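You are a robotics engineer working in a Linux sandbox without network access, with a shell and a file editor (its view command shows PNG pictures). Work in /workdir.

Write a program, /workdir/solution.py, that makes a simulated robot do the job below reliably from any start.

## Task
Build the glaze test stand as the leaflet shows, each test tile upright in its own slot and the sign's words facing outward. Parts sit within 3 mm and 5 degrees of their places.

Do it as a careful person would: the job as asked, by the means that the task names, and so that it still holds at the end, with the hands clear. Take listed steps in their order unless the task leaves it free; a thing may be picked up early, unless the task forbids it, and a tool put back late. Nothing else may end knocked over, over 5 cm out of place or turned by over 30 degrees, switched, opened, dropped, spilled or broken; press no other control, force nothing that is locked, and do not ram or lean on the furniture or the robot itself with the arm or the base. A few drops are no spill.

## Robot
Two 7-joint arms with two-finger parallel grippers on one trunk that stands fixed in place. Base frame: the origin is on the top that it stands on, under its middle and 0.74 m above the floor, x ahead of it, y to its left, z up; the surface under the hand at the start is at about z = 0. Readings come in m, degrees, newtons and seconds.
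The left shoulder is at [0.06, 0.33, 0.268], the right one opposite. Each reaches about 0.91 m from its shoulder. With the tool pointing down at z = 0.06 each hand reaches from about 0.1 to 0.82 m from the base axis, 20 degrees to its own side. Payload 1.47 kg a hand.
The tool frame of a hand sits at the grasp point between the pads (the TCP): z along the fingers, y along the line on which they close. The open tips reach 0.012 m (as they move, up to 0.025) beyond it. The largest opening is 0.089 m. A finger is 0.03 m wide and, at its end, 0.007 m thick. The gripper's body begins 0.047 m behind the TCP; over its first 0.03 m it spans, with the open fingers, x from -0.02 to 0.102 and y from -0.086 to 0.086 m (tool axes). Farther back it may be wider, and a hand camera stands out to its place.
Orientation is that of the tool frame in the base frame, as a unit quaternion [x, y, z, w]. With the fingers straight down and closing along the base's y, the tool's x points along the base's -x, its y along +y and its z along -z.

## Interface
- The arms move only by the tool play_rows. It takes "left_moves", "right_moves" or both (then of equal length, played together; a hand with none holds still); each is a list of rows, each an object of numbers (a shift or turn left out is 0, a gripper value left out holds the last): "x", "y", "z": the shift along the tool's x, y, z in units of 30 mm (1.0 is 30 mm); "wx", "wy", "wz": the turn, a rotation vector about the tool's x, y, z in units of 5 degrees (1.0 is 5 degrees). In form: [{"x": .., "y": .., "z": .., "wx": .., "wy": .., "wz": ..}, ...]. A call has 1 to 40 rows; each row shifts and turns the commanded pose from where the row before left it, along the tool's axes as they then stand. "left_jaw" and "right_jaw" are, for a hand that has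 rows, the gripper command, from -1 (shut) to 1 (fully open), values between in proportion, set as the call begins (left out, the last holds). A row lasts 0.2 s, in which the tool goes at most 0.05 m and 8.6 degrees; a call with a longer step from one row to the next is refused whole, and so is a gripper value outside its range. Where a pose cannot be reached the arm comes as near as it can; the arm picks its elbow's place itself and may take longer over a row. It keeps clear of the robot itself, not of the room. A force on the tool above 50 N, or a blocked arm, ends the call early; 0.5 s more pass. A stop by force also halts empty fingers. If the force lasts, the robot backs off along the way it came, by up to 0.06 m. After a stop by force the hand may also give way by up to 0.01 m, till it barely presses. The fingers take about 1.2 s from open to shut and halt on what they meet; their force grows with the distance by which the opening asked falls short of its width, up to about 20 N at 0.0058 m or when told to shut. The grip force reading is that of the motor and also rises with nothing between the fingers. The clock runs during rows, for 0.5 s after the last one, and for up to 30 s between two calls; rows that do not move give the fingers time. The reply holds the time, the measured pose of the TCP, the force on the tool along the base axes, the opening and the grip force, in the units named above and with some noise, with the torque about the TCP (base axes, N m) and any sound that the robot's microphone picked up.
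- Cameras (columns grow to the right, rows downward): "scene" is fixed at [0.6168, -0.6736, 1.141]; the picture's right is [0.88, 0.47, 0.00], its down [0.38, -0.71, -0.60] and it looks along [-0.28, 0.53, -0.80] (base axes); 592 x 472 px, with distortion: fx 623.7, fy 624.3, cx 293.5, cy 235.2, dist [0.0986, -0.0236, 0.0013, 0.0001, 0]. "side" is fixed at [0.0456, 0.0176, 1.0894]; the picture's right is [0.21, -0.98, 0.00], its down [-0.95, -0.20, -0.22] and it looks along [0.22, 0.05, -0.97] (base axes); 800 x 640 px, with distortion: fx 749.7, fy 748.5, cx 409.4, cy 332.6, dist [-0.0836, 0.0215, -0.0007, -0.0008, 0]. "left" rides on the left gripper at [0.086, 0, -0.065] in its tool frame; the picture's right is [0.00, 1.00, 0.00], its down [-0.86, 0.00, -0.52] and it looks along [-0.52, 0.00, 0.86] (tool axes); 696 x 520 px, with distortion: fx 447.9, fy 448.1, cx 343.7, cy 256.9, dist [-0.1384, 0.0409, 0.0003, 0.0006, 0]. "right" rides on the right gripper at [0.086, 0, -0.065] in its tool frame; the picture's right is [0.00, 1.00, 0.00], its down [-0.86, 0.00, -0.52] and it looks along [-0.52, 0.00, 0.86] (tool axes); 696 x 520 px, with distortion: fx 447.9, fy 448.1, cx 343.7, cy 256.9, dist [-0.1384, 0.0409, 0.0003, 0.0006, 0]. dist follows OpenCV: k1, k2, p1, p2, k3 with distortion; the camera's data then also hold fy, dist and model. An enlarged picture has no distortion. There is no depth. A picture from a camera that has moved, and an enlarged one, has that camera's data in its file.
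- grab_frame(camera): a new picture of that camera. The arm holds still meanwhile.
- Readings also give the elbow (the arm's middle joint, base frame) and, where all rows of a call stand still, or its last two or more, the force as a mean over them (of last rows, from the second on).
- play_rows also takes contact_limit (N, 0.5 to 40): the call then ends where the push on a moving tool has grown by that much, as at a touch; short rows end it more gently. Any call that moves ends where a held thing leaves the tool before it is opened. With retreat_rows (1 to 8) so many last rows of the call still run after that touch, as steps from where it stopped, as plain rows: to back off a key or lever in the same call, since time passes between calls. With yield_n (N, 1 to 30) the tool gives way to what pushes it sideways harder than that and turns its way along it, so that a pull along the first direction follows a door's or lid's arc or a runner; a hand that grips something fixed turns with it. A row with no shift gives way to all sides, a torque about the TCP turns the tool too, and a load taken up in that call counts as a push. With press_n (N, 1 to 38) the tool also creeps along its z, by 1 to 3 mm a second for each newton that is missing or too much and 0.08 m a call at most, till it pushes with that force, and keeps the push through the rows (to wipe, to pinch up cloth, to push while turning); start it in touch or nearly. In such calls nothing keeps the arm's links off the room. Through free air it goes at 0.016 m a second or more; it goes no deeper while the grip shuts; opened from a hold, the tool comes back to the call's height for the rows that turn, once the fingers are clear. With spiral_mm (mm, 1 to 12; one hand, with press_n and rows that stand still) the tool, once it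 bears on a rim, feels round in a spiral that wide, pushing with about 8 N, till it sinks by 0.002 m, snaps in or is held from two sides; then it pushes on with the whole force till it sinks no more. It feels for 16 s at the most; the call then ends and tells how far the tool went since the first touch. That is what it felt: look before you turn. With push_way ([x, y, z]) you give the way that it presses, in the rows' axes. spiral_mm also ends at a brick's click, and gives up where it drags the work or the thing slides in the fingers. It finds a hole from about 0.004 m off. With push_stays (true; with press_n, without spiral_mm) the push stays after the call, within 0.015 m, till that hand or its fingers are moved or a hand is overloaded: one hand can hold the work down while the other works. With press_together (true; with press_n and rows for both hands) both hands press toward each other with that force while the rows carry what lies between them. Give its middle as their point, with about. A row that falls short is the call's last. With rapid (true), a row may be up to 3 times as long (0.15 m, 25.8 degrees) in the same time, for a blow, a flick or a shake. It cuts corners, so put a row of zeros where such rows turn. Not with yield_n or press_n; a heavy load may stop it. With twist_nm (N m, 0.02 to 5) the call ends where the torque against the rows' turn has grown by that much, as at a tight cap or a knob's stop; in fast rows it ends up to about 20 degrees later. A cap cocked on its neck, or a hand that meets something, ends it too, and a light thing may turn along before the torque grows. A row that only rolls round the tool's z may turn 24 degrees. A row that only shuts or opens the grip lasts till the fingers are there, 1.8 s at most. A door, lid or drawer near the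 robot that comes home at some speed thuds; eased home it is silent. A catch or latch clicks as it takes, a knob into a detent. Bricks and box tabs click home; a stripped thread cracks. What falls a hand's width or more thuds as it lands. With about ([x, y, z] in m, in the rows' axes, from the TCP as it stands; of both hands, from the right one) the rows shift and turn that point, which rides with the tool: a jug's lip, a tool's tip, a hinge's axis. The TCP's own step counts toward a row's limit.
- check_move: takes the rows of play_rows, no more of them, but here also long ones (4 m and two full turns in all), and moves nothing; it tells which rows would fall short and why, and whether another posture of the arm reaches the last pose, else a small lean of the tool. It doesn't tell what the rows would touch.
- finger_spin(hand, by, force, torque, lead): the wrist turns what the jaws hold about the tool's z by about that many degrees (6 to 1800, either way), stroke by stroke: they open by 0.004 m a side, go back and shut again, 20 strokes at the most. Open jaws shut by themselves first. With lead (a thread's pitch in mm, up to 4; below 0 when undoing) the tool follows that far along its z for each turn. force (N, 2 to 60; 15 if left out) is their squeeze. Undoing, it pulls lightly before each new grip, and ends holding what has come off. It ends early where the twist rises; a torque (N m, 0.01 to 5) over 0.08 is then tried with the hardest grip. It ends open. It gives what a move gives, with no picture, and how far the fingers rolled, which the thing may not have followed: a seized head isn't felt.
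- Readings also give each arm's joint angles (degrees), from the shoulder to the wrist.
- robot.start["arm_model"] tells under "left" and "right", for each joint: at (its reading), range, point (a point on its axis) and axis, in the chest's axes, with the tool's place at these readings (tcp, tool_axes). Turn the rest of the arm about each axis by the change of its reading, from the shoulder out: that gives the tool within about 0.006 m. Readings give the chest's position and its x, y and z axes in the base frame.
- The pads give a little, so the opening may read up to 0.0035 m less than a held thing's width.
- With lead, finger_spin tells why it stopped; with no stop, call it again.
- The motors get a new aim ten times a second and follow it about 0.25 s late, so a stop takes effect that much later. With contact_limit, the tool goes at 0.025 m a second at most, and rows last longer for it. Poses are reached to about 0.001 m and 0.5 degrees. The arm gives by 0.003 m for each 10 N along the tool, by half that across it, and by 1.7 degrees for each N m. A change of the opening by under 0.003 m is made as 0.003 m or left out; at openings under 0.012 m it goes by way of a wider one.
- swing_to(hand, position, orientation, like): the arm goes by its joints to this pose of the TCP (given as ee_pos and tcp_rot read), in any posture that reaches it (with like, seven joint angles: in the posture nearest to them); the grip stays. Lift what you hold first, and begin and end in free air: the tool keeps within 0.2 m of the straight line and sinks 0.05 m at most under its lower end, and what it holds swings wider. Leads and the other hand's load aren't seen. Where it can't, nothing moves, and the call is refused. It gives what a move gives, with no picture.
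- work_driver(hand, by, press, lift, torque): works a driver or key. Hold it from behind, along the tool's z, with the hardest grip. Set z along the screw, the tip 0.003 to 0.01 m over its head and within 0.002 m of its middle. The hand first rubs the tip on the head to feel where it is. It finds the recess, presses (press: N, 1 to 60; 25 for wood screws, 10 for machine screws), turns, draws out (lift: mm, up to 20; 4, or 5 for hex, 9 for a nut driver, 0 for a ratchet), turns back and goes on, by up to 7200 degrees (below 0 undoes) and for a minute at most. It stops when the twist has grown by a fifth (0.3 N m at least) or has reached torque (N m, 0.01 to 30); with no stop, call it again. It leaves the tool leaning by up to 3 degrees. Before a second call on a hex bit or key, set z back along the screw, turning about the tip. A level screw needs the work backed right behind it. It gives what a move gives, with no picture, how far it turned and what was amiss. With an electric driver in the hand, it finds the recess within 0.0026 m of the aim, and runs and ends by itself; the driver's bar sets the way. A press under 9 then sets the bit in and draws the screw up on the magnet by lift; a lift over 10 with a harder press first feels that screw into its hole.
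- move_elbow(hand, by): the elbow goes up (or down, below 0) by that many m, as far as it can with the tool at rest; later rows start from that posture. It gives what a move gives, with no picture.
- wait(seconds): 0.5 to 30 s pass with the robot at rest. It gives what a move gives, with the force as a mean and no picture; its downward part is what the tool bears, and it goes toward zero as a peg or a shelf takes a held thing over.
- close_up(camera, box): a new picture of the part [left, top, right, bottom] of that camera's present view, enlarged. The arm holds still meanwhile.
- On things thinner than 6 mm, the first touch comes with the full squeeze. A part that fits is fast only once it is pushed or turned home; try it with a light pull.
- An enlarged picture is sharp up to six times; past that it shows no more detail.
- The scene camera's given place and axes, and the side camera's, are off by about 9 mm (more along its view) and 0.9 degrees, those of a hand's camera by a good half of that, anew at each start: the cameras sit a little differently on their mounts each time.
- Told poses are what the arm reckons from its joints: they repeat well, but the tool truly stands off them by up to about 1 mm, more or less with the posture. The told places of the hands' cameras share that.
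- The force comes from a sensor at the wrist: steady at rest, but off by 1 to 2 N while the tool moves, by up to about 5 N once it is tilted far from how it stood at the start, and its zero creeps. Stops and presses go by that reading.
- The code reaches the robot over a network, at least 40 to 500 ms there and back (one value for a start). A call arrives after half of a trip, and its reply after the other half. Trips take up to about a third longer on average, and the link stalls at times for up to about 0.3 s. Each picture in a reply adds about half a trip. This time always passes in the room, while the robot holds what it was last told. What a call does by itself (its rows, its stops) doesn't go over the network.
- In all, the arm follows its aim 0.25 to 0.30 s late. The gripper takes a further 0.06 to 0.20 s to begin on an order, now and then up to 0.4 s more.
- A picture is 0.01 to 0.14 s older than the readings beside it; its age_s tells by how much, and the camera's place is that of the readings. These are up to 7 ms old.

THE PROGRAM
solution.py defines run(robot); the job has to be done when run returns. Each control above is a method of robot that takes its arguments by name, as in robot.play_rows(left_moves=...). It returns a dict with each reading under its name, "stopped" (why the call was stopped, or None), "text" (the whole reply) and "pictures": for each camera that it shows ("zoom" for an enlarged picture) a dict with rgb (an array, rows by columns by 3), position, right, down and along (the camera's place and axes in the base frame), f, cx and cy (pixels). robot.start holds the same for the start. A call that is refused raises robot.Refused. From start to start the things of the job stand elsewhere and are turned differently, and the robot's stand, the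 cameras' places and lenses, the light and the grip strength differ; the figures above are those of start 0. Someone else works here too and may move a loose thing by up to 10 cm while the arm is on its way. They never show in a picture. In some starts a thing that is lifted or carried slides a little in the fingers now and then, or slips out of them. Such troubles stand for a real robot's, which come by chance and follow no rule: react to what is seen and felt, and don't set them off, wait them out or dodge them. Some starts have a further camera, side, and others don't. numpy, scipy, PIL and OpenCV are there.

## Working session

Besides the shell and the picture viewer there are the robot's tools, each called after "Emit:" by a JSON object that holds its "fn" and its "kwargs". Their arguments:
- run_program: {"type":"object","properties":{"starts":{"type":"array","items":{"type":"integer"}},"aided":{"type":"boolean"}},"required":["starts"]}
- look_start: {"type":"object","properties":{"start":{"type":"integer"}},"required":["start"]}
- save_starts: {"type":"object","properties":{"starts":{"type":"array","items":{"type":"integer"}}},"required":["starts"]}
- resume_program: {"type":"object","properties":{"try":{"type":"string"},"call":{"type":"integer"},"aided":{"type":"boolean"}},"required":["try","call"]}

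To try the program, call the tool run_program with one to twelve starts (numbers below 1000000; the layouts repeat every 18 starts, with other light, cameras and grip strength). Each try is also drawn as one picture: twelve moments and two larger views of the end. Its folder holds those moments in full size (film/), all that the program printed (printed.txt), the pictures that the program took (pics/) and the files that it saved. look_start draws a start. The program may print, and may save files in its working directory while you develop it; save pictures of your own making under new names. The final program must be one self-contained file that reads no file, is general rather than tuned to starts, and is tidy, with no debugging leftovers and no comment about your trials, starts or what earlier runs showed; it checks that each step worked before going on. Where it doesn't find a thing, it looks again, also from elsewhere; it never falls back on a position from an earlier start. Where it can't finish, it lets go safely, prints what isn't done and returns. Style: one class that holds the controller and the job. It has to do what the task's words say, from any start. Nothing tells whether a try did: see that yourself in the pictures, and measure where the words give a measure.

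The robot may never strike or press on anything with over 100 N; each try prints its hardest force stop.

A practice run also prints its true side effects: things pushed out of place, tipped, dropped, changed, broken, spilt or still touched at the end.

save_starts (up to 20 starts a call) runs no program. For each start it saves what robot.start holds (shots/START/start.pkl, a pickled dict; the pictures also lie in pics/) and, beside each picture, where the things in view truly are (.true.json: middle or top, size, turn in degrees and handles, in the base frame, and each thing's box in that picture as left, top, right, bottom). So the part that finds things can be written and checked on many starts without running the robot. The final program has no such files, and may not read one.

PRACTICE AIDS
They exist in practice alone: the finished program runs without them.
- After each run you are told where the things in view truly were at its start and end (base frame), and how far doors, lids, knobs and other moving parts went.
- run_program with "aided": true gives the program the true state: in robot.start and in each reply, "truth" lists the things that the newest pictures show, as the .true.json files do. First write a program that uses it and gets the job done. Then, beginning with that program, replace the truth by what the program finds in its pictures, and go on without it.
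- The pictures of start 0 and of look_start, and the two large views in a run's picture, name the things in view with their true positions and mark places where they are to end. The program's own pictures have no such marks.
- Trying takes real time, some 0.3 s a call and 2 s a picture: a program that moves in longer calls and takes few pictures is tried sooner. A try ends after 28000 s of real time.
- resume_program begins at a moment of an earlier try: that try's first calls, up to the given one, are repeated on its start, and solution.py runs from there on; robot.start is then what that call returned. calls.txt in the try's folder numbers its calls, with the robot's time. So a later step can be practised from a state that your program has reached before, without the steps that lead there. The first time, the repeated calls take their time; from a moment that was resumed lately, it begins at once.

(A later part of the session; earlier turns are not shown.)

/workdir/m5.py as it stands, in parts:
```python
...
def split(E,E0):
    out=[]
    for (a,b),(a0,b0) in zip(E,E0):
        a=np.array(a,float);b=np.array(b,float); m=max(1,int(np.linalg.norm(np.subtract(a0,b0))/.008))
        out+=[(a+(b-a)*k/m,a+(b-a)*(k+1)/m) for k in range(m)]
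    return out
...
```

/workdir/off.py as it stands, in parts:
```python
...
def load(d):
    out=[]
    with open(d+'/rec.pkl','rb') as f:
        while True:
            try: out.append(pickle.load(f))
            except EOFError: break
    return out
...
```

View /workdir/v/a.png

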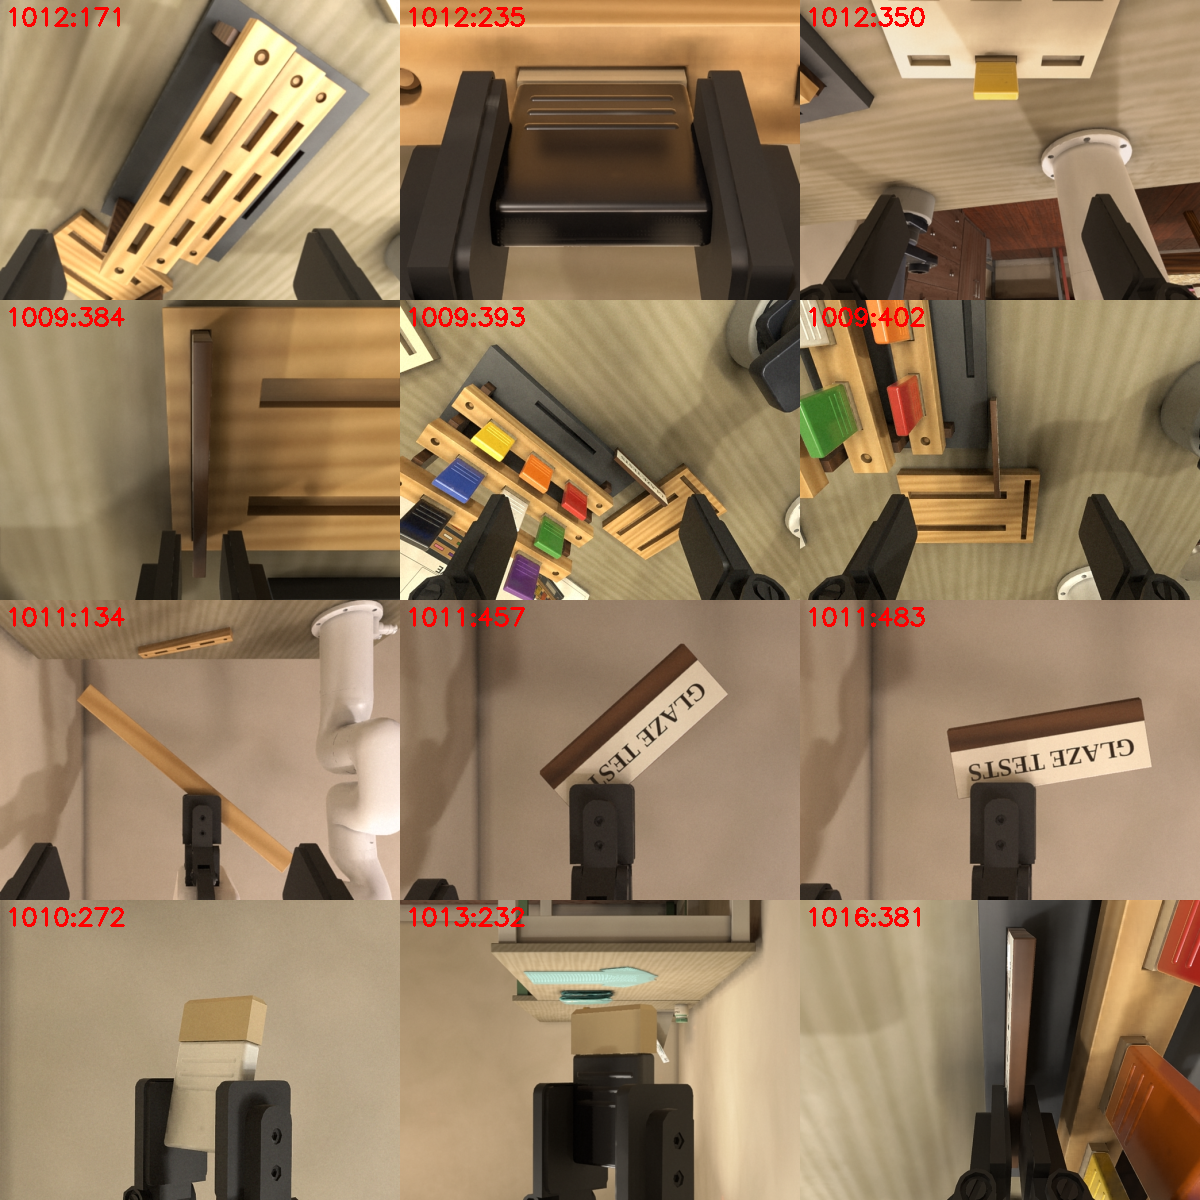

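Emit:
{"fn": "run_program", "kwargs": {"starts": [1020,1021,1022,1023,1024,1025,54003,72006,90010,360015,540016,900002]}}

```text
start 1020: the program ran to its end; ended at 867 s after 350 calls; force stops 0; side effects: none; picture: runs/026_start1020/film.png
truly, at the start (base frame, m): stepped side middle [0.346, 0.263, 0.057], turned -87.0 degrees; stepped side middle [0.35, 0.207, 0.057], turned -87.0 degrees; title sign middle [0.262, 0.23, 0.024], turned -87.0 degrees; slotted rail middle [0.343, 0.337, 0.009], turned 3.0 degrees; red test tile middle [0.241, -0.25, 0.034], turned -86.0 degrees; orange test tile middle [0.289, -0.188, 0.034], turned -86.0 degrees; yellow test tile middle [0.189, -0.253, 0.034], turned -86.0 degrees; slotted rail middle [0.444, 0.4, 0.009], turned 180.0 degrees; green test tile middle [0.193, -0.311, 0.034], turned -86.0 degrees; white test tile middle [0.297, -0.304, 0.034], turned -86.0 degrees; blue test tile middle [0.237, -0.192, 0.034], turned -86.0 degrees; slotted rail middle [0.287, 0.535, 0.009], turned -127.0 degrees; purple test tile middle [0.293, -0.246, 0.034], turned -86.0 degrees; pink test tile middle [0.245, -0.308, 0.034], turned -86.0 degrees; black test tile middle [0.185, -0.195, 0.034], turned -86.0 degrees; slate plinth middle [0.32, 0.02, 0.009], turned -90.0 degrees
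truly, at the end (base frame, m): stepped side middle [0.332, 0.12, 0.058], turned -90.0 degrees; stepped side middle [0.333, -0.08, 0.058], turned -90.0 degrees; title sign middle [0.252, 0.021, 0.025], turned -90.0 degrees; slotted rail middle [0.293, 0.021, 0.042], turned -90.0 degrees; red test tile middle [0.293, 0.079, 0.067], turned 90.0 degrees; orange test tile middle [0.293, 0.021, 0.067], turned 90.0 degrees; yellow test tile middle [0.293, -0.037, 0.067], turned 90.0 degrees; slotted rail middle [0.372, 0.02, 0.102], turned 90.0 degrees; green test tile middle [0.334, 0.079, 0.097], turned 90.0 degrees; white test tile middle [0.333, 0.021, 0.097], turned 90.0 degrees; blue test tile middle [0.333, -0.037, 0.097], turned 90.0 degrees; slotted rail middle [0.333, 0.02, 0.072], turned 90.0 degrees; purple test tile middle [0.372, 0.079, 0.127], turned 90.0 degrees; pink test tile middle [0.373, 0.021, 0.127], turned 90.0 degrees; black test tile middle [0.373, -0.037, 0.127], turned 90.0 degrees
The stand is built.

start 1021: the program ran to its end; ended at 717 s after 343 calls; force stops 0; side effects: none; picture: runs/026_start1021/film.png
truly, at the start (base frame, m): stepped side middle [0.403, 0.257, 0.057], turned -90.0 degrees; stepped side middle [0.403, 0.201, 0.057], turned -90.0 degrees; title sign middle [0.317, 0.229, 0.024], turned -90.0 degrees; slotted rail middle [0.342, 0.353, 0.009], turned -1.0 degrees; red test tile middle [0.32, -0.234, 0.034], turned -115.0 degrees; orange test tile middle [0.392, -0.204, 0.034], turned -115.0 degrees; yellow test tile middle [0.273, -0.212, 0.034], turned -115.0 degrees; slotted rail middle [0.33, 0.4, 0.009], turned 0.0 degrees; green test tile middle [0.248, -0.264, 0.034], turned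 -115.0 degrees; white test tile middle [0.342, -0.309, 0.034], turned -115.0 degrees; blue test tile middle [0.345, -0.182, 0.034], turned -115.0 degrees; slotted rail middle [0.368, 0.531, 0.009], turned 123.0 degrees; purple test tile middle [0.367, -0.256, 0.034], turned -115.0 degrees; pink test tile middle [0.295, -0.287, 0.034], turned -115.0 degrees; black test tile middle [0.298, -0.159, 0.034], turned -115.0 degrees; leaflet middle [0.6, 0.073, 0.133], turned -93.0 degrees
truly, at the end (base frame, m): stepped side middle [0.332, 0.121, 0.058], turned -90.0 degrees; stepped side middle [0.333, -0.08, 0.058], turned -90.0 degrees; title sign middle [0.252, 0.02, 0.025], turned -90.0 degrees; slotted rail middle [0.292, 0.02, 0.042], turned -89.0 degrees; red test tile middle [0.292, 0.078, 0.067], turned -89.0 degrees; orange test tile middle [0.293, 0.019, 0.067], turned -89.0 degrees; yellow test tile middle [0.293, -0.038, 0.067], turned -89.0 degrees; slotted rail middle [0.332, 0.02, 0.072], turned -90.0 degrees; green test tile middle [0.331, 0.079, 0.097], turned 91.0 degrees; white test tile middle [0.332, 0.02, 0.097], turned -90.0 degrees; blue test tile middle [0.333, -0.037, 0.097], turned -90.0 degrees; slotted rail middle [0.372, 0.02, 0.102], turned -89.0 degrees; purple test tile middle [0.371, 0.078, 0.127], turned 91.0 degrees; pink test tile middle [0.372, 0.021, 0.127], turned -89.0 degrees; black test tile middle [0.373, -0.037, 0.127], turned 91.0 degrees
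The stand is built.

start 1022: the program ran to its end; ended at 752 s after 349 calls; force stops 0; side effects: none; picture: runs/026_start1022/film.png
truly, at the start (base frame, m): stepped side middle [0.348, 0.26, 0.057], turned -89.0 degrees; stepped side middle [0.349, 0.204, 0.057], turned -89.0 degrees; title sign middle [0.262, 0.231, 0.024], turned -89.0 degrees; slotted rail middle [0.348, 0.333, 0.009], turned -6.0 degrees; red test tile middle [0.423, -0.219, 0.034], turned -89.0 degrees; orange test tile middle [0.474, -0.16, 0.034], turned -89.0 degrees; yellow test tile middle [0.371, -0.219, 0.034], turned -89.0 degrees; slotted rail middle [0.328, 0.407, 0.009], turned 0.0 degrees; green test tile middle [0.371, -0.277, 0.034], turned -89.0 degrees; white test tile middle [0.475, -0.276, 0.034], turned -89.0 degrees; blue test tile middle [0.422, -0.161, 0.034], turned -89.0 degrees; slotted rail middle [0.298, 0.488, 0.009], turned -11.0 degrees; purple test tile middle [0.475, -0.218, 0.034], turned -89.0 degrees; pink test tile middle [0.423, -0.277, 0.034], turned -89.0 degrees; black test tile middle [0.37, -0.161, 0.034], turned -89.0 degrees; tile setter middle [0.423, -0.219, 0.008], turned -89.0 degrees
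truly, at the end (base frame, m): stepped side middle [0.332, 0.12, 0.058], turned -90.0 degrees; stepped side middle [0.333, -0.08, 0.058], turned -90.0 degrees; title sign middle [0.252, 0.02, 0.025], turned -90.0 degrees; slotted rail middle [0.292, 0.02, 0.042], turned -90.0 degrees; red test tile middle [0.292, 0.078, 0.067], turned 90.0 degrees; orange test tile middle [0.292, 0.02, 0.067], turned 90.0 degrees; yellow test tile middle [0.292, -0.038, 0.067], turned 90.0 degrees; slotted rail middle [0.333, 0.021, 0.072], turned -90.0 degrees; green test tile middle [0.333, 0.079, 0.097], turned 90.0 degrees; white test tile middle [0.333, 0.021, 0.097], turned 90.0 degrees; blue test tile middle [0.333, -0.037, 0.097], turned 90.0 degrees; slotted rail middle [0.372, 0.021, 0.102], turned 90.0 degrees; purple test tile middle [0.372, 0.079, 0.127], turned -90.0 degrees; pink test tile middle [0.372, 0.021, 0.127], turned -90.0 degrees; black test tile middle [0.372, -0.037, 0.127], turned 90.0 degrees
The stand is built.

start 1023: the program ran to its end; ended at 1087 s after 418 calls; force stops 0; side effects: none; picture: runs/026_start1023/film.png
truly, at the start (base frame, m): stepped side middle [0.309, 0.222, 0.057], turned -94.0 degrees; stepped side middle [0.305, 0.166, 0.057], turned -94.0 degrees; title sign middle [0.222, 0.2, 0.024], turned -94.0 degrees; slotted rail middle [0.339, 0.332, 0.009], turned -7.0 degrees; red test tile middle [0.27, -0.322, 0.034], turned -68.0 degrees; orange test tile middle [0.296, -0.249, 0.034], turned -68.0 degrees; yellow test tile middle [0.222, -0.342, 0.034], turned -68.0 degrees; slotted rail middle [0.293, 0.536, 0.009], turned 7.0 degrees; green test tile middle [0.244, -0.396, 0.034], turned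 -68.0 degrees; white test tile middle [0.34, -0.357, 0.034], turned -68.0 degrees; blue test tile middle [0.248, -0.269, 0.034], turned -68.0 degrees; slotted rail middle [0.203, 0.44, 0.009], turned -6.0 degrees; purple test tile middle [0.318, -0.303, 0.034], turned -68.0 degrees; pink test tile middle [0.292, -0.376, 0.034], turned -68.0 degrees; black test tile middle [0.2, -0.288, 0.034], turned -68.0 degrees; leaflet middle [0.549, -0.118, 0.133], turned -86.0 degrees
truly, at the end (base frame, m): stepped side middle [0.282, 0.07, 0.058], turned -90.0 degrees; stepped side middle [0.282, -0.13, 0.058], turned -90.0 degrees; title sign middle [0.202, -0.03, 0.025], turned -90.0 degrees; slotted rail middle [0.243, -0.03, 0.042], turned -90.0 degrees; red test tile middle [0.242, 0.028, 0.067], turned 90.0 degrees; orange test tile middle [0.243, -0.03, 0.067], turned 90.0 degrees; yellow test tile middle [0.244, -0.088, 0.067], turned 90.0 degrees; slotted rail middle [0.282, -0.03, 0.072], turned -90.0 degrees; green test tile middle [0.282, 0.028, 0.097], turned 90.0 degrees; white test tile middle [0.283, -0.03, 0.097], turned -90.0 degrees; blue test tile middle [0.282, -0.088, 0.097], turned 90.0 degrees; slotted rail middle [0.322, -0.03, 0.102], turned -90.0 degrees; purple test tile middle [0.323, 0.028, 0.127], turned 90.0 degrees; pink test tile middle [0.322, -0.03, 0.127], turned 90.0 degrees; black test tile middle [0.322, -0.088, 0.127], turned 90.0 degrees
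The stand is built.

start 1024: the program ran to its end; ended at 979 s after 386 calls; force stops 0; side effects: none; picture: runs/026_start1024/film.png
truly, at the start (base frame, m): stepped side middle [0.278, 0.118, 0.057], turned -86.0 degrees; stepped side middle [0.282, 0.062, 0.057], turned -86.0 degrees; title sign middle [0.194, 0.085, 0.024], turned -86.0 degrees; slotted rail middle [0.331, 0.194, 0.009], turned -3.0 degrees; red test tile middle [0.265, -0.424, 0.034], turned -126.0 degrees; orange test tile middle [0.341, -0.408, 0.034], turned -126.0 degrees; yellow test tile middle [0.223, -0.394, 0.034], turned -126.0 degrees; slotted rail middle [0.383, 0.251, 0.009], turned -1.0 degrees; green test tile middle [0.189, -0.441, 0.034], turned -126.0 degrees; white test tile middle [0.273, -0.502, 0.034], turned -126.0 degrees; blue test tile middle [0.299, -0.377, 0.034], turned -126.0 degrees; slotted rail middle [0.272, 0.352, 0.009], turned 153.0 degrees; purple test tile middle [0.307, -0.455, 0.034], turned -126.0 degrees; pink test tile middle [0.231, -0.471, 0.034], turned -126.0 degrees; black test tile middle [0.257, -0.347, 0.034], turned -126.0 degrees; leaflet middle [0.544, -0.146, 0.133], turned -81.0 degrees
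truly, at the end (base frame, m): stepped side middle [0.332, -0.03, 0.058], turned -90.0 degrees; stepped side middle [0.333, -0.23, 0.058], turned -90.0 degrees; title sign middle [0.252, -0.13, 0.025], turned -90.0 degrees; slotted rail middle [0.293, -0.13, 0.042], turned -90.0 degrees; red test tile middle [0.293, -0.072, 0.067], turned 90.0 degrees; orange test tile middle [0.294, -0.13, 0.067], turned 90.0 degrees; yellow test tile middle [0.294, -0.188, 0.067], turned 90.0 degrees; slotted rail middle [0.373, -0.13, 0.102], turned -90.0 degrees; green test tile middle [0.333, -0.071, 0.097], turned 90.0 degrees; white test tile middle [0.333, -0.129, 0.097], turned 90.0 degrees; blue test tile middle [0.334, -0.187, 0.097], turned 90.0 degrees; slotted rail middle [0.333, -0.129, 0.072], turned 90.0 degrees; purple test tile middle [0.373, -0.072, 0.127], turned 90.0 degrees; pink test tile middle [0.373, -0.129, 0.127], turned 90.0 degrees; black test tile middle [0.372, -0.188, 0.127], turned 90.0 degrees
The stand is built.

start 1025: the program ran to its end; ended at 897 s after 353 calls; force stops 0; side effects: none; picture: runs/026_start1025/film.png
truly, at the start (base frame, m): stepped side middle [0.323, 0.175, 0.057], turned -123.0 degrees; stepped side middle [0.292, 0.128, 0.057], turned -123.0 degrees; title sign middle [0.236, 0.199, 0.024], turned -123.0 degrees; slotted rail middle [0.299, 0.46, 0.009], turned -177.0 degrees; red test tile middle [0.265, -0.367, 0.034], turned -120.0 degrees; orange test tile middle [0.339, -0.343, 0.034], turned -120.0 degrees; yellow test tile middle [0.22, -0.342, 0.034], turned -120.0 degrees; slotted rail middle [0.355, 0.299, 0.009], turned -1.0 degrees; green test tile middle [0.191, -0.392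, 0.034], turned -120.0 degrees; white test tile middle [0.282, -0.444, 0.034], turned -120.0 degrees; blue test tile middle [0.294, -0.317, 0.034], turned -120.0 degrees; slotted rail middle [0.402, 0.392, 0.009], turned 175.0 degrees; purple test tile middle [0.31, -0.393, 0.034], turned -120.0 degrees; pink test tile middle [0.236, -0.418, 0.034], turned -120.0 degrees; black test tile middle [0.249, -0.291, 0.034], turned -120.0 degrees; leaflet middle [0.613, -0.156, 0.133], turned -93.0 degrees
truly, at the end (base frame, m): stepped side middle [0.332, 0.02, 0.058], turned -90.0 degrees; stepped side middle [0.332, -0.18, 0.058], turned -90.0 degrees; title sign middle [0.252, -0.08, 0.025], turned -90.0 degrees; slotted rail middle [0.372, -0.081, 0.102], turned 90.0 degrees; red test tile middle [0.291, -0.022, 0.067], turned 90.0 degrees; orange test tile middle [0.292, -0.08, 0.067], turned -90.0 degrees; yellow test tile middle [0.292, -0.138, 0.067], turned 91.0 degrees; slotted rail middle [0.292, -0.08, 0.042], turned -90.0 degrees; green test tile middle [0.332, -0.023, 0.097], turned 91.0 degrees; white test tile middle [0.332, -0.08, 0.097], turned 90.0 degrees; blue test tile middle [0.332, -0.138, 0.097], turned 91.0 degrees; slotted rail middle [0.332, -0.081, 0.072], turned 90.0 degrees; purple test tile middle [0.372, -0.023, 0.127], turned 90.0 degrees; pink test tile middle [0.372, -0.081, 0.127], turned 90.0 degrees; black test tile middle [0.371, -0.139, 0.127], turned 90.0 degrees
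The stand is built.

start 54003: the program ran to its end; ended at 865 s after 366 calls; force stops 0; side effects: none; picture: runs/026_start54003/film.png
truly, at the start (base frame, m): stepped side middle [0.338, 0.162, 0.057], turned -72.0 degrees; stepped side middle [0.355, 0.108, 0.057], turned -72.0 degrees; title sign middle [0.264, 0.109, 0.024], turned -72.0 degrees; slotted rail middle [0.39, 0.416, 0.009], turned -157.0 degrees; red test tile middle [0.24, -0.406, 0.034], turned -63.0 degrees; orange test tile middle [0.261, -0.331, 0.034], turned -63.0 degrees; yellow test tile middle [0.194, -0.43, 0.034], turned -63.0 degrees; slotted rail middle [0.203, 0.259, 0.009], turned 0.0 degrees; green test tile middle [0.22, -0.481, 0.034], turned -63.0 degrees; white test tile middle [0.313, -0.435, 0.034], turned -63.0 degrees; blue test tile middle [0.214, -0.354, 0.034], turned -63.0 degrees; slotted rail middle [0.318, 0.314, 0.009], turned -3.0 degrees; purple test tile middle [0.287, -0.383, 0.034], turned -63.0 degrees; pink test tile middle [0.266, -0.458, 0.034], turned -63.0 degrees; black test tile middle [0.168, -0.378, 0.034], turned -63.0 degrees; leaflet middle [0.554, -0.252, 0.133], turned -90.0 degrees
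truly, at the end (base frame, m): stepped side middle [0.333, -0.03, 0.058], turned -90.0 degrees; stepped side middle [0.332, -0.23, 0.058], turned -90.0 degrees; title sign middle [0.252, -0.13, 0.025], turned -90.0 degrees; slotted rail middle [0.373, -0.129, 0.102], turned 90.0 degrees; red test tile middle [0.294, -0.071, 0.067], turned 90.0 degrees; orange test tile middle [0.294, -0.13, 0.067], turned 90.0 degrees; yellow test tile middle [0.293, -0.187, 0.067], turned -90.0 degrees; slotted rail middle [0.333, -0.129, 0.072], turned 90.0 degrees; green test tile middle [0.333, -0.071, 0.097], turned 90.0 degrees; white test tile middle [0.334, -0.129, 0.097], turned 90.0 degrees; blue test tile middle [0.333, -0.187, 0.097], turned -90.0 degrees; slotted rail middle [0.293, -0.129, 0.042], turned -90.0 degrees; purple test tile middle [0.373, -0.071, 0.127], turned -90.0 degrees; pink test tile middle [0.374, -0.129, 0.127], turned -90.0 degrees; black test tile middle [0.374, -0.187, 0.127], turned -90.0 degrees
The stand is built.

start 72006: the program ran to its end; ended at 790 s after 364 calls; force stops 0; side effects: none; picture: runs/026_start72006/film.png
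truly, at the start (base frame, m): stepped side middle [0.299, 0.361, 0.057], turned -94.0 degrees; stepped side middle [0.296, 0.306, 0.057], turned -94.0 degrees; title sign middle [0.211, 0.339, 0.024], turned -94.0 degrees; slotted rail middle [0.245, 0.461, 0.009], turned 4.0 degrees; red test tile middle [0.305, -0.127, 0.034], turned -97.0 degrees; orange test tile middle [0.363, -0.075, 0.034], turned -97.0 degrees; yellow test tile middle [0.253, -0.121, 0.034], turned -97.0 degrees; slotted rail middle [0.224, 0.523, 0.009], turned -4.0 degrees; green test tile middle [0.246, -0.178, 0.034], turned -97.0 degrees; white test tile middle [0.35, -0.191, 0.034], turned -97.0 degrees; blue test tile middle [0.312, -0.069, 0.034], turned -97.0 degrees; slotted rail middle [0.429, 0.653, 0.009], turned -41.0 degrees; purple test tile middle [0.357, -0.133, 0.034], turned -97.0 degrees; pink test tile middle [0.298, -0.184, 0.034], turned -97.0 degrees; black test tile middle [0.26, -0.063, 0.034], turned -97.0 degrees; leaflet middle [0.606, 0.074, 0.133], turned -93.0 degrees
truly, at the end (base frame, m): stepped side middle [0.332, 0.22, 0.058], turned -90.0 degrees; stepped side middle [0.332, 0.02, 0.058], turned -90.0 degrees; title sign middle [0.252, 0.12, 0.025], turned -90.0 degrees; slotted rail middle [0.293, 0.121, 0.042], turned -90.0 degrees; red test tile middle [0.293, 0.179, 0.067], turned -90.0 degrees; orange test tile middle [0.293, 0.121, 0.067], turned -90.0 degrees; yellow test tile middle [0.293, 0.063, 0.067], turned -90.0 degrees; slotted rail middle [0.333, 0.121, 0.072], turned 90.0 degrees; green test tile middle [0.333, 0.179, 0.097], turned 90.0 degrees; white test tile middle [0.333, 0.121, 0.097], turned -90.0 degrees; blue test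 tile middle [0.333, 0.063, 0.097], turned 91.0 degrees; slotted rail middle [0.373, 0.121, 0.102], turned 90.0 degrees; purple test tile middle [0.372, 0.18, 0.127], turned 90.0 degrees; pink test tile middle [0.373, 0.121, 0.127], turned 90.0 degrees; black test tile middle [0.372, 0.064, 0.127], turned 90.0 degrees
The stand is built.

start 90010: the program ran to its end; ended at 871 s after 355 calls; force stops 0; side effects: none; picture: runs/026_start90010/film.png
truly, at the start (base frame, m): stepped side middle [0.434, 0.151, 0.057], turned -88.0 degrees; stepped side middle [0.436, 0.095, 0.057], turned -88.0 degrees; title sign middle [0.349, 0.12, 0.024], turned -88.0 degrees; slotted rail middle [0.241, 0.227, 0.009], turned 3.0 degrees; red test tile middle [0.266, -0.322, 0.034], turned -91.0 degrees; orange test tile middle [0.319, -0.265, 0.034], turned -91.0 degrees; yellow test tile middle [0.214, -0.321, 0.034], turned -91.0 degrees; slotted rail middle [0.287, 0.285, 0.009], turned 0.0 degrees; green test tile middle [0.212, -0.379, 0.034], turned -91.0 degrees; white test tile middle [0.316, -0.381, 0.034], turned -91.0 degrees; blue test tile middle [0.267, -0.264, 0.034], turned -91.0 degrees; slotted rail middle [0.298, 0.431, 0.009], turned -58.0 degrees; purple test tile middle [0.318, -0.323, 0.034], turned -91.0 degrees; pink test tile middle [0.264, -0.38, 0.034], turned -91.0 degrees; black test tile middle [0.215, -0.263, 0.034], turned -91.0 degrees; parts block middle [0.42, 0.123, 0.008], turned -88.0 degrees
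truly, at the end (base frame, m): stepped side middle [0.332, 0.02, 0.058], turned -90.0 degrees; stepped side middle [0.333, -0.18, 0.058], turned -90.0 degrees; title sign middle [0.252, -0.08, 0.025], turned -90.0 degrees; slotted rail middle [0.293, -0.079, 0.042], turned 90.0 degrees; red test tile middle [0.293, -0.021, 0.067], turned 90.0 degrees; orange test tile middle [0.294, -0.079, 0.067], turned 90.0 degrees; yellow test tile middle [0.293, -0.137, 0.067], turned 90.0 degrees; slotted rail middle [0.333, -0.08, 0.072], turned -90.0 degrees; green test tile middle [0.333, -0.022, 0.097], turned 90.0 degrees; white test tile middle [0.333, -0.08, 0.097], turned 90.0 degrees; blue test tile middle [0.333, -0.137, 0.097], turned 90.0 degrees; slotted rail middle [0.372, -0.08, 0.102], turned -90.0 degrees; purple test tile middle [0.373, -0.022, 0.127], turned 90.0 degrees; pink test tile middle [0.372, -0.08, 0.127], turned 90.0 degrees; black test tile middle [0.372, -0.138, 0.127], turned 90.0 degrees
The stand is built.

start 360015: the program ran to its end; ended at 763 s after 343 calls; force stops 0; side effects: none; picture: runs/026_start360015/film.png
truly, at the start (base frame, m): stepped side middle [0.309, 0.222, 0.057], turned -94.0 degrees; stepped side middle [0.305, 0.166, 0.057], turned -94.0 degrees; title sign middle [0.222, 0.2, 0.024], turned -94.0 degrees; slotted rail middle [0.339, 0.332, 0.009], turned -7.0 degrees; red test tile middle [0.27, -0.322, 0.034], turned -68.0 degrees; orange test tile middle [0.296, -0.249, 0.034], turned -68.0 degrees; yellow test tile middle [0.222, -0.342, 0.034], turned -68.0 degrees; slotted rail middle [0.292, 0.536, 0.009], turned 7.0 degrees; green test tile middle [0.244, -0.396, 0.034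], turned -68.0 degrees; white test tile middle [0.34, -0.356, 0.034], turned -68.0 degrees; blue test tile middle [0.248, -0.269, 0.034], turned -68.0 degrees; slotted rail middle [0.203, 0.44, 0.009], turned -6.0 degrees; purple test tile middle [0.318, -0.303, 0.034], turned -68.0 degrees; pink test tile middle [0.292, -0.376, 0.034], turned -68.0 degrees; black test tile middle [0.2, -0.288, 0.034], turned -68.0 degrees; tile setter middle [0.27, -0.322, 0.008], turned -68.0 degrees
truly, at the end (base frame, m): stepped side middle [0.282, 0.07, 0.058], turned -90.0 degrees; stepped side middle [0.282, -0.13, 0.058], turned -90.0 degrees; title sign middle [0.202, -0.03, 0.025], turned -90.0 degrees; slotted rail middle [0.242, -0.03, 0.042], turned -90.0 degrees; red test tile middle [0.241, 0.029, 0.067], turned 90.0 degrees; orange test tile middle [0.242, -0.03, 0.067], turned 90.0 degrees; yellow test tile middle [0.241, -0.087, 0.067], turned 90.0 degrees; slotted rail middle [0.283, -0.029, 0.072], turned 90.0 degrees; white test tile middle [0.283, -0.029, 0.097], turned -90.0 degrees; blue test tile middle [0.283, -0.087, 0.097], turned 90.0 degrees; slotted rail middle [0.323, -0.031, 0.102], turned -90.0 degrees; purple test tile middle [0.323, 0.028, 0.127], turned 90.0 degrees; pink test tile middle [0.323, -0.031, 0.127], turned 90.0 degrees; black test tile middle [0.323, -0.089, 0.127], turned 90.0 degrees
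The stand is built.

start 540016: the program ran to its end; ended at 1063 s after 397 calls; force stops 0; side effects: none; picture: runs/026_start540016/film.png
truly, at the start (base frame, m): stepped side middle [0.278, 0.118, 0.057], turned -86.0 degrees; stepped side middle [0.282, 0.062, 0.057], turned -86.0 degrees; title sign middle [0.194, 0.085, 0.024], turned -86.0 degrees; slotted rail middle [0.331, 0.194, 0.009], turned -3.0 degrees; red test tile middle [0.265, -0.425, 0.034], turned -126.0 degrees; orange test tile middle [0.341, -0.408, 0.034], turned -126.0 degrees; yellow test tile middle [0.223, -0.394, 0.034], turned -126.0 degrees; slotted rail middle [0.383, 0.251, 0.009], turned -1.0 degrees; green test tile middle [0.189, -0.441, 0.034], turned -126.0 degrees; white test tile middle [0.273, -0.502, 0.034], turned -126.0 degrees; blue test tile middle [0.299, -0.377, 0.034], turned -126.0 degrees; slotted rail middle [0.272, 0.352, 0.009], turned 153.0 degrees; purple test tile middle [0.307, -0.455, 0.034], turned -126.0 degrees; pink test tile middle [0.231, -0.472, 0.034], turned -126.0 degrees; black test tile middle [0.256, -0.347, 0.034], turned -126.0 degrees; leaflet middle [0.544, -0.146, 0.133], turned -81.0 degrees
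truly, at the end (base frame, m): stepped side middle [0.332, -0.03, 0.058], turned -90.0 degrees; stepped side middle [0.332, -0.23, 0.058], turned -90.0 degrees; title sign middle [0.252, -0.13, 0.025], turned -90.0 degrees; slotted rail middle [0.293, -0.129, 0.042], turned -90.0 degrees; red test tile middle [0.293, -0.071, 0.067], turned 90.0 degrees; orange test tile middle [0.293, -0.129, 0.067], turned 90.0 degrees; yellow test tile middle [0.294, -0.187, 0.067], turned 90.0 degrees; slotted rail middle [0.373, -0.13, 0.102], turned -90.0 degrees; green test tile middle [0.333, -0.072, 0.097], turned 90.0 degrees; white test tile middle [0.334, -0.13, 0.097], turned 90.0 degrees; blue test tile middle [0.334, -0.187, 0.097], turned 90.0 degrees; slotted rail middle [0.333, -0.13, 0.072], turned 90.0 degrees; purple test tile middle [0.373, -0.072, 0.127], turned 90.0 degrees; pink test tile middle [0.374, -0.129, 0.127], turned 90.0 degrees; black test tile middle [0.374, -0.187, 0.127], turned 90.0 degrees
The stand is built.

start 900002: the program ran to its end; ended at 950 s after 417 calls; force stops 0; side effects: none; picture: runs/026_start900002/film.png
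truly, at the start (base frame, m): stepped side middle [0.33, 0.328, 0.057], turned -88.0 degrees; stepped side middle [0.332, 0.272, 0.057], turned -88.0 degrees; title sign middle [0.245, 0.296, 0.024], turned -88.0 degrees; slotted rail middle [0.328, 0.4, 0.009], turned -2.0 degrees; red test tile middle [0.219, -0.168, 0.034], turned -83.0 degrees; orange test tile middle [0.264, -0.104, 0.034], turned -83.0 degrees; yellow test tile middle [0.167, -0.174, 0.034], turned -83.0 degrees; slotted rail middle [0.326, 0.454, 0.009], turned -2.0 degrees; green test tile middle [0.174, -0.231, 0.034], turned -83.0 degrees; white test tile middle [0.277, -0.219, 0.034], turned -83.0 degrees; blue test tile middle [0.212, -0.11, 0.034], turned -83.0 degrees; slotted rail middle [0.32, 0.526, 0.009], turned 173.0 degrees; purple test tile middle [0.271, -0.162, 0.034], turned -83.0 degrees; pink test tile middle [0.226, -0.225, 0.034], turned -83.0 degrees; black test tile middle [0.161, -0.116, 0.034], turned -83.0 degrees; leaflet middle [0.618, 0.097, 0.133], turned -98.0 degrees
truly, at the end (base frame, m): stepped side middle [0.332, 0.17, 0.058], turned -90.0 degrees; stepped side middle [0.333, -0.03, 0.058], turned -90.0 degrees; title sign middle [0.252, 0.07, 0.025], turned -90.0 degrees; slotted rail middle [0.333, 0.07, 0.072], turned -90.0 degrees; red test tile middle [0.293, 0.129, 0.067], turned 90.0 degrees; orange test tile middle [0.293, 0.071, 0.067], turned 90.0 degrees; yellow test tile middle [0.292, 0.013, 0.067], turned 91.0 degrees; slotted rail middle [0.372, 0.07, 0.102], turned -90.0 degrees; green test tile middle [0.333, 0.128, 0.097], turned 90.0 degrees; white test tile middle [0.333, 0.071, 0.097], turned 90.0 degrees; blue test tile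 middle [0.334, 0.013, 0.097], turned -90.0 degrees; slotted rail middle [0.293, 0.07, 0.042], turned -90.0 degrees; purple test tile middle [0.372, 0.129, 0.127], turned -90.0 degrees; pink test tile middle [0.371, 0.071, 0.127], turned 90.0 degrees; black test tile middle [0.372, 0.013, 0.127], turned 90.0 degrees
The stand is built.
```

```bash
cd /workdir && python3 - <<'E'
import glob,json,cv2,numpy as np
for d in sorted(glob.glob('runs/026_start*'),key=lambda d:int(d.split('start')[1])):
    fs=sorted(glob.glob(d+'/pics/*_zoom.json'))
    J=[(int(f.split('/')[-1][:3]),json.load(open(f))) for f in fs]
    f0=min(j['f'] for _,j in J)
    wide=[n for n,j in J if j['f']<f0*1.02 and n>45]
    level=[n for n,j in J if j['along'][2]>-0.3 ]
    print(d[9:],len(J),'wide',wide,'level',level)
print()
# searches: runs of >=3 consecutive full-frame pictures looking 28 degrees off the vertical
for d in sorted(glob.glob('runs/02[56]_start*'),key=lambda d:int(d.split('start')[1])):
    fs=sorted(glob.glob(d+'/pics/*_zoom.json'))
    J=[(int(f.split('/')[-1][:3]),json.load(open(f))) for f in fs]
    f0=min(j['f'] for _,j in J)
    s=[n for n,j in J if n>45 and j['f']<f0*1.02 and abs(np.degrees(np.arccos(-j['along'][2]))-28.1)<1.3]
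    v=[n for n,j in J if n>45 and j['f']<f0*1.02 and j['position'][2]>0.45]
    if len(s)>=2 or v: print(d[9:],'search',s,'survey',v)
E
ls runs/026_start360015/pics | grep zoom.png | tail -45 | tr '\n' ' ' | sed 's/_zoom.png//g'
```

```text
start1020 112 wide [103, 110, 113, 115, 124, 131, 134, 136, 145, 152, 154, 156, 352] level []
start1021 114 wide [102, 109, 112, 114, 116, 125, 132, 134, 137, 139, 148, 155, 157, 159, 161] level []
start1022 116 wide [107, 114, 116, 118, 128, 135, 137, 139, 148, 155, 158, 160] level []
start1023 135 wide [121, 128, 131, 133, 142, 151, 156, 158, 161, 163, 165, 172, 179, 181, 183, 199, 201, 203, 428] level [275, 279, 282, 287, 289, 291, 293, 299]
start1024 116 wide [104, 111, 113, 116, 138, 145, 147, 149, 158, 165, 167, 170, 173, 175, 177, 181, 188, 190, 192] level []
start1025 112 wide [105, 113, 116, 118, 127, 134, 136, 139, 149, 156, 158, 160, 358] level []
start54003 118 wide [104, 111, 114, 116, 132, 142, 144, 146, 160, 167, 169, 171, 297] level [137]
start72006 121 wide [62, 88, 105, 112, 114, 116, 126, 133, 135, 137, 139, 149, 156, 158, 160] level [370]
start90010 113 wide [104, 111, 113, 116, 126, 133, 135, 137, 140, 149, 155, 158, 160, 361, 389, 391, 394] level []
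start360015 110 wide [108, 116, 119, 121, 130, 138, 140, 142, 159, 161, 164, 350] level []
start540016 123 wide [142, 149, 151, 153, 172, 179, 181, 184, 192, 199, 201, 203] level [97]
start900002 137 wide [105, 113, 115, 117, 120, 129, 135, 138, 140, 142, 151, 158, 160, 162, 167, 169, 171, 179, 182, 185, 188, 190, 192, 210, 219, 221, 223, 401] level []

start1009 search [393, 396, 399, 402, 404, 407] survey []
start1023 search [151, 156, 158, 161, 163, 165] survey []
start1024 search [165, 167, 170, 173, 175, 177] survey []
start900002 search [158, 160, 162, 167, 169, 171, 179, 182, 185, 188, 190, 192] survey [210]
246 248 250 255 258 260 268 270 272 274 276 280 283 285 291 293 295 297 303 306 308 315 317 319 321 325 329 331 337 339 341 343 347 350 352 358 360 362 366 369 371 377 379 381 386 
```

```bash
cd /workdir && python3 - <<'E'
import glob,json,cv2,numpy as np
def near(s,n):
    fs=sorted(glob.glob(f'runs/026_start{s}/pics/*_zoom.png'))
    return min(fs,key=lambda f:abs(int(f.split('/')[-1][:3])-n))
ims=[]
for s,n in ((360015,246),(360015,268),(360015,315),(1023,142),(1023,156),(1023,275),(1024,158),(1024,167),(900002,151),(900002,160),(900002,185),(900002,210)):
    f=near(s,n); im=cv2.resize(cv2.imread(f),(400,300),interpolation=cv2.INTER_AREA)
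    cv2.putText(im,f'{s}:{f.split("/")[-1][:3]}',(5,25),0,0.8,(0,0,255),2); ims.append(im)
cv2.imwrite('v/a.png',np.vstack([np.hstack(ims[i:i+3]) for i in range(0,12,3)]))
E
```

```text
(no output)
```

View /workdir/v/a.png

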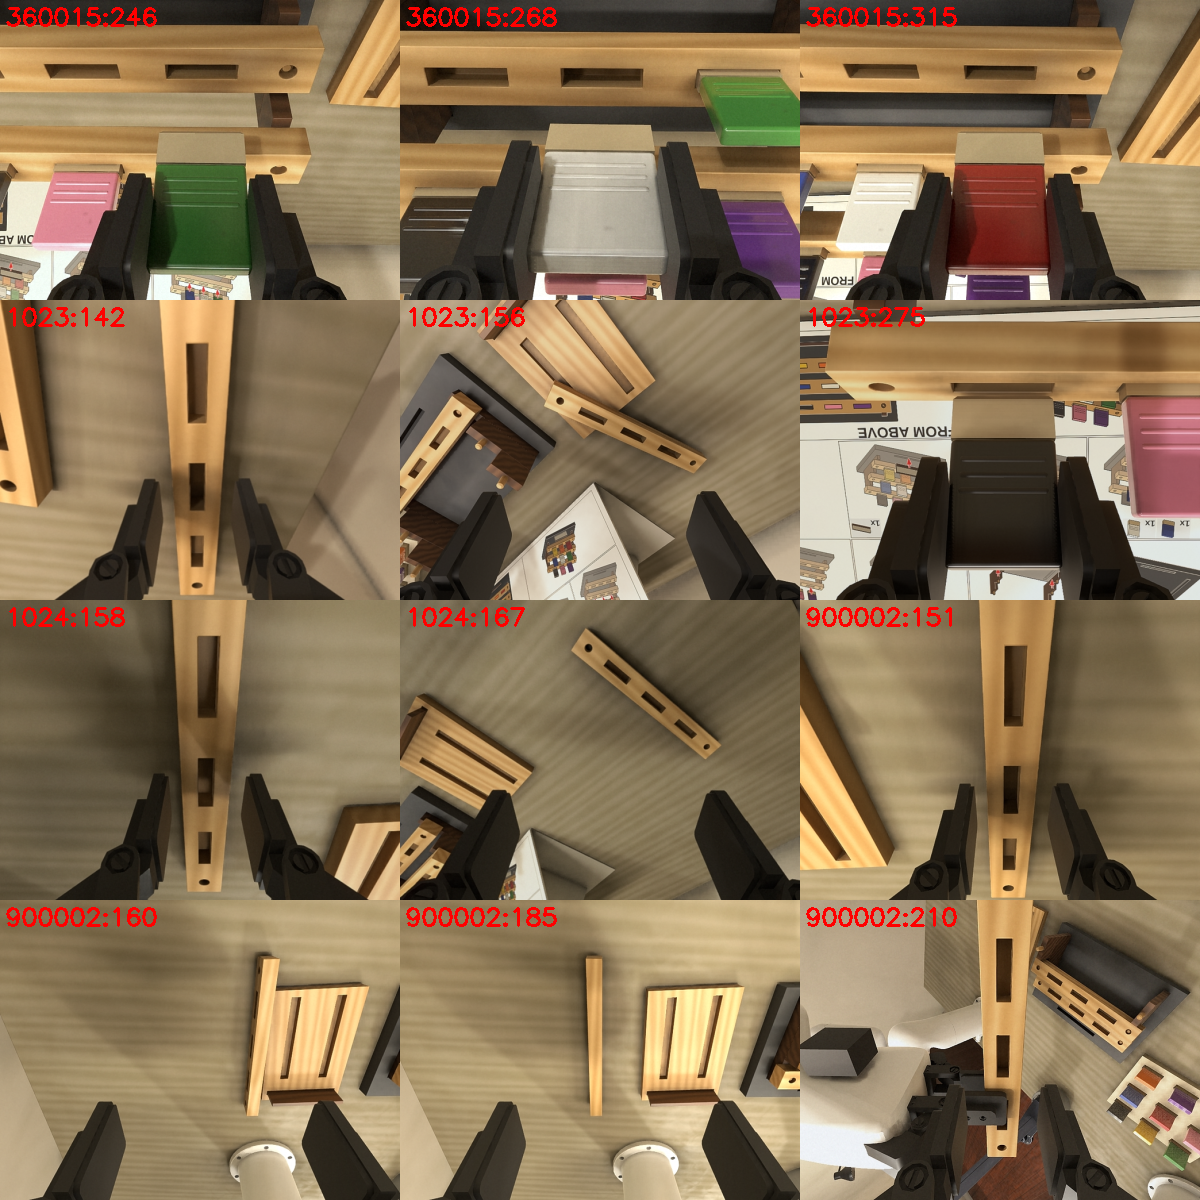

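```bash
cd /workdir && cmp solution.py runs/026_start1020/solution.py && cmp solution.py runs/025_start1008/solution.py && echo same file; ls runs/026_start360015/film; python3 - <<'E'
import glob,cv2,numpy as np
d='runs/026_start360015/'
fs=[d+f'pics/{n}_zoom.png' for n in (337,343,358,377,386)]+sorted(glob.glob(d+'film/*'))[-1:]
ims=[]
for f in fs:
    im=cv2.resize(cv2.imread(f),(440,330),interpolation=cv2.INTER_AREA); cv2.putText(im,f.split('/')[-1][:14],(5,25),0,0.7,(0,0,255),2); ims.append(im)
cv2.imwrite('v/a.png',np.vstack([np.hstack(ims[:3]),np.hstack(ims[3:])]))
E
grep -n '#' solution.py
```

```text
same file
00_0s.png
01_30s.png
02_79s.png
03_108s.png
04_138s.png
05_178s.png
06_236s.png
07_297s.png
08_374s.png
09_464s.png
10_611s.png
11_763s.png
331:GRIPS = {  # axes that may point up, closing axis, width, heights of the fingertips, spots, cost
363:SEARCHES = ((0, 0, 310, 25), (0, 0, 420, 15), (0, 200, 420, 25), (0, -200, 420, 25),  # x, y, distance, evidence
392:    # Arms
547:    # Cameras
769:    # Finding things
928:    # Finding what has fallen
1104:    # Moving among the parts
1184:    # Planning
1303:    # Picking and placing
1551:    # The job
```

View /workdir/v/a.png

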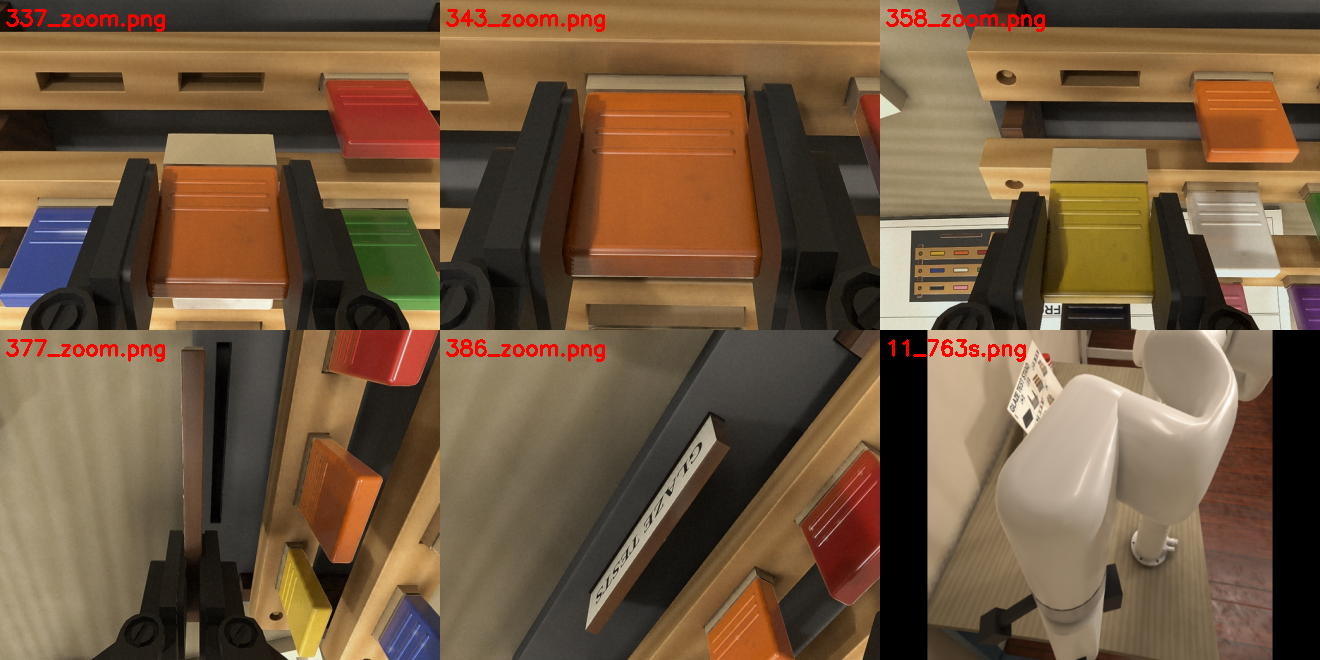

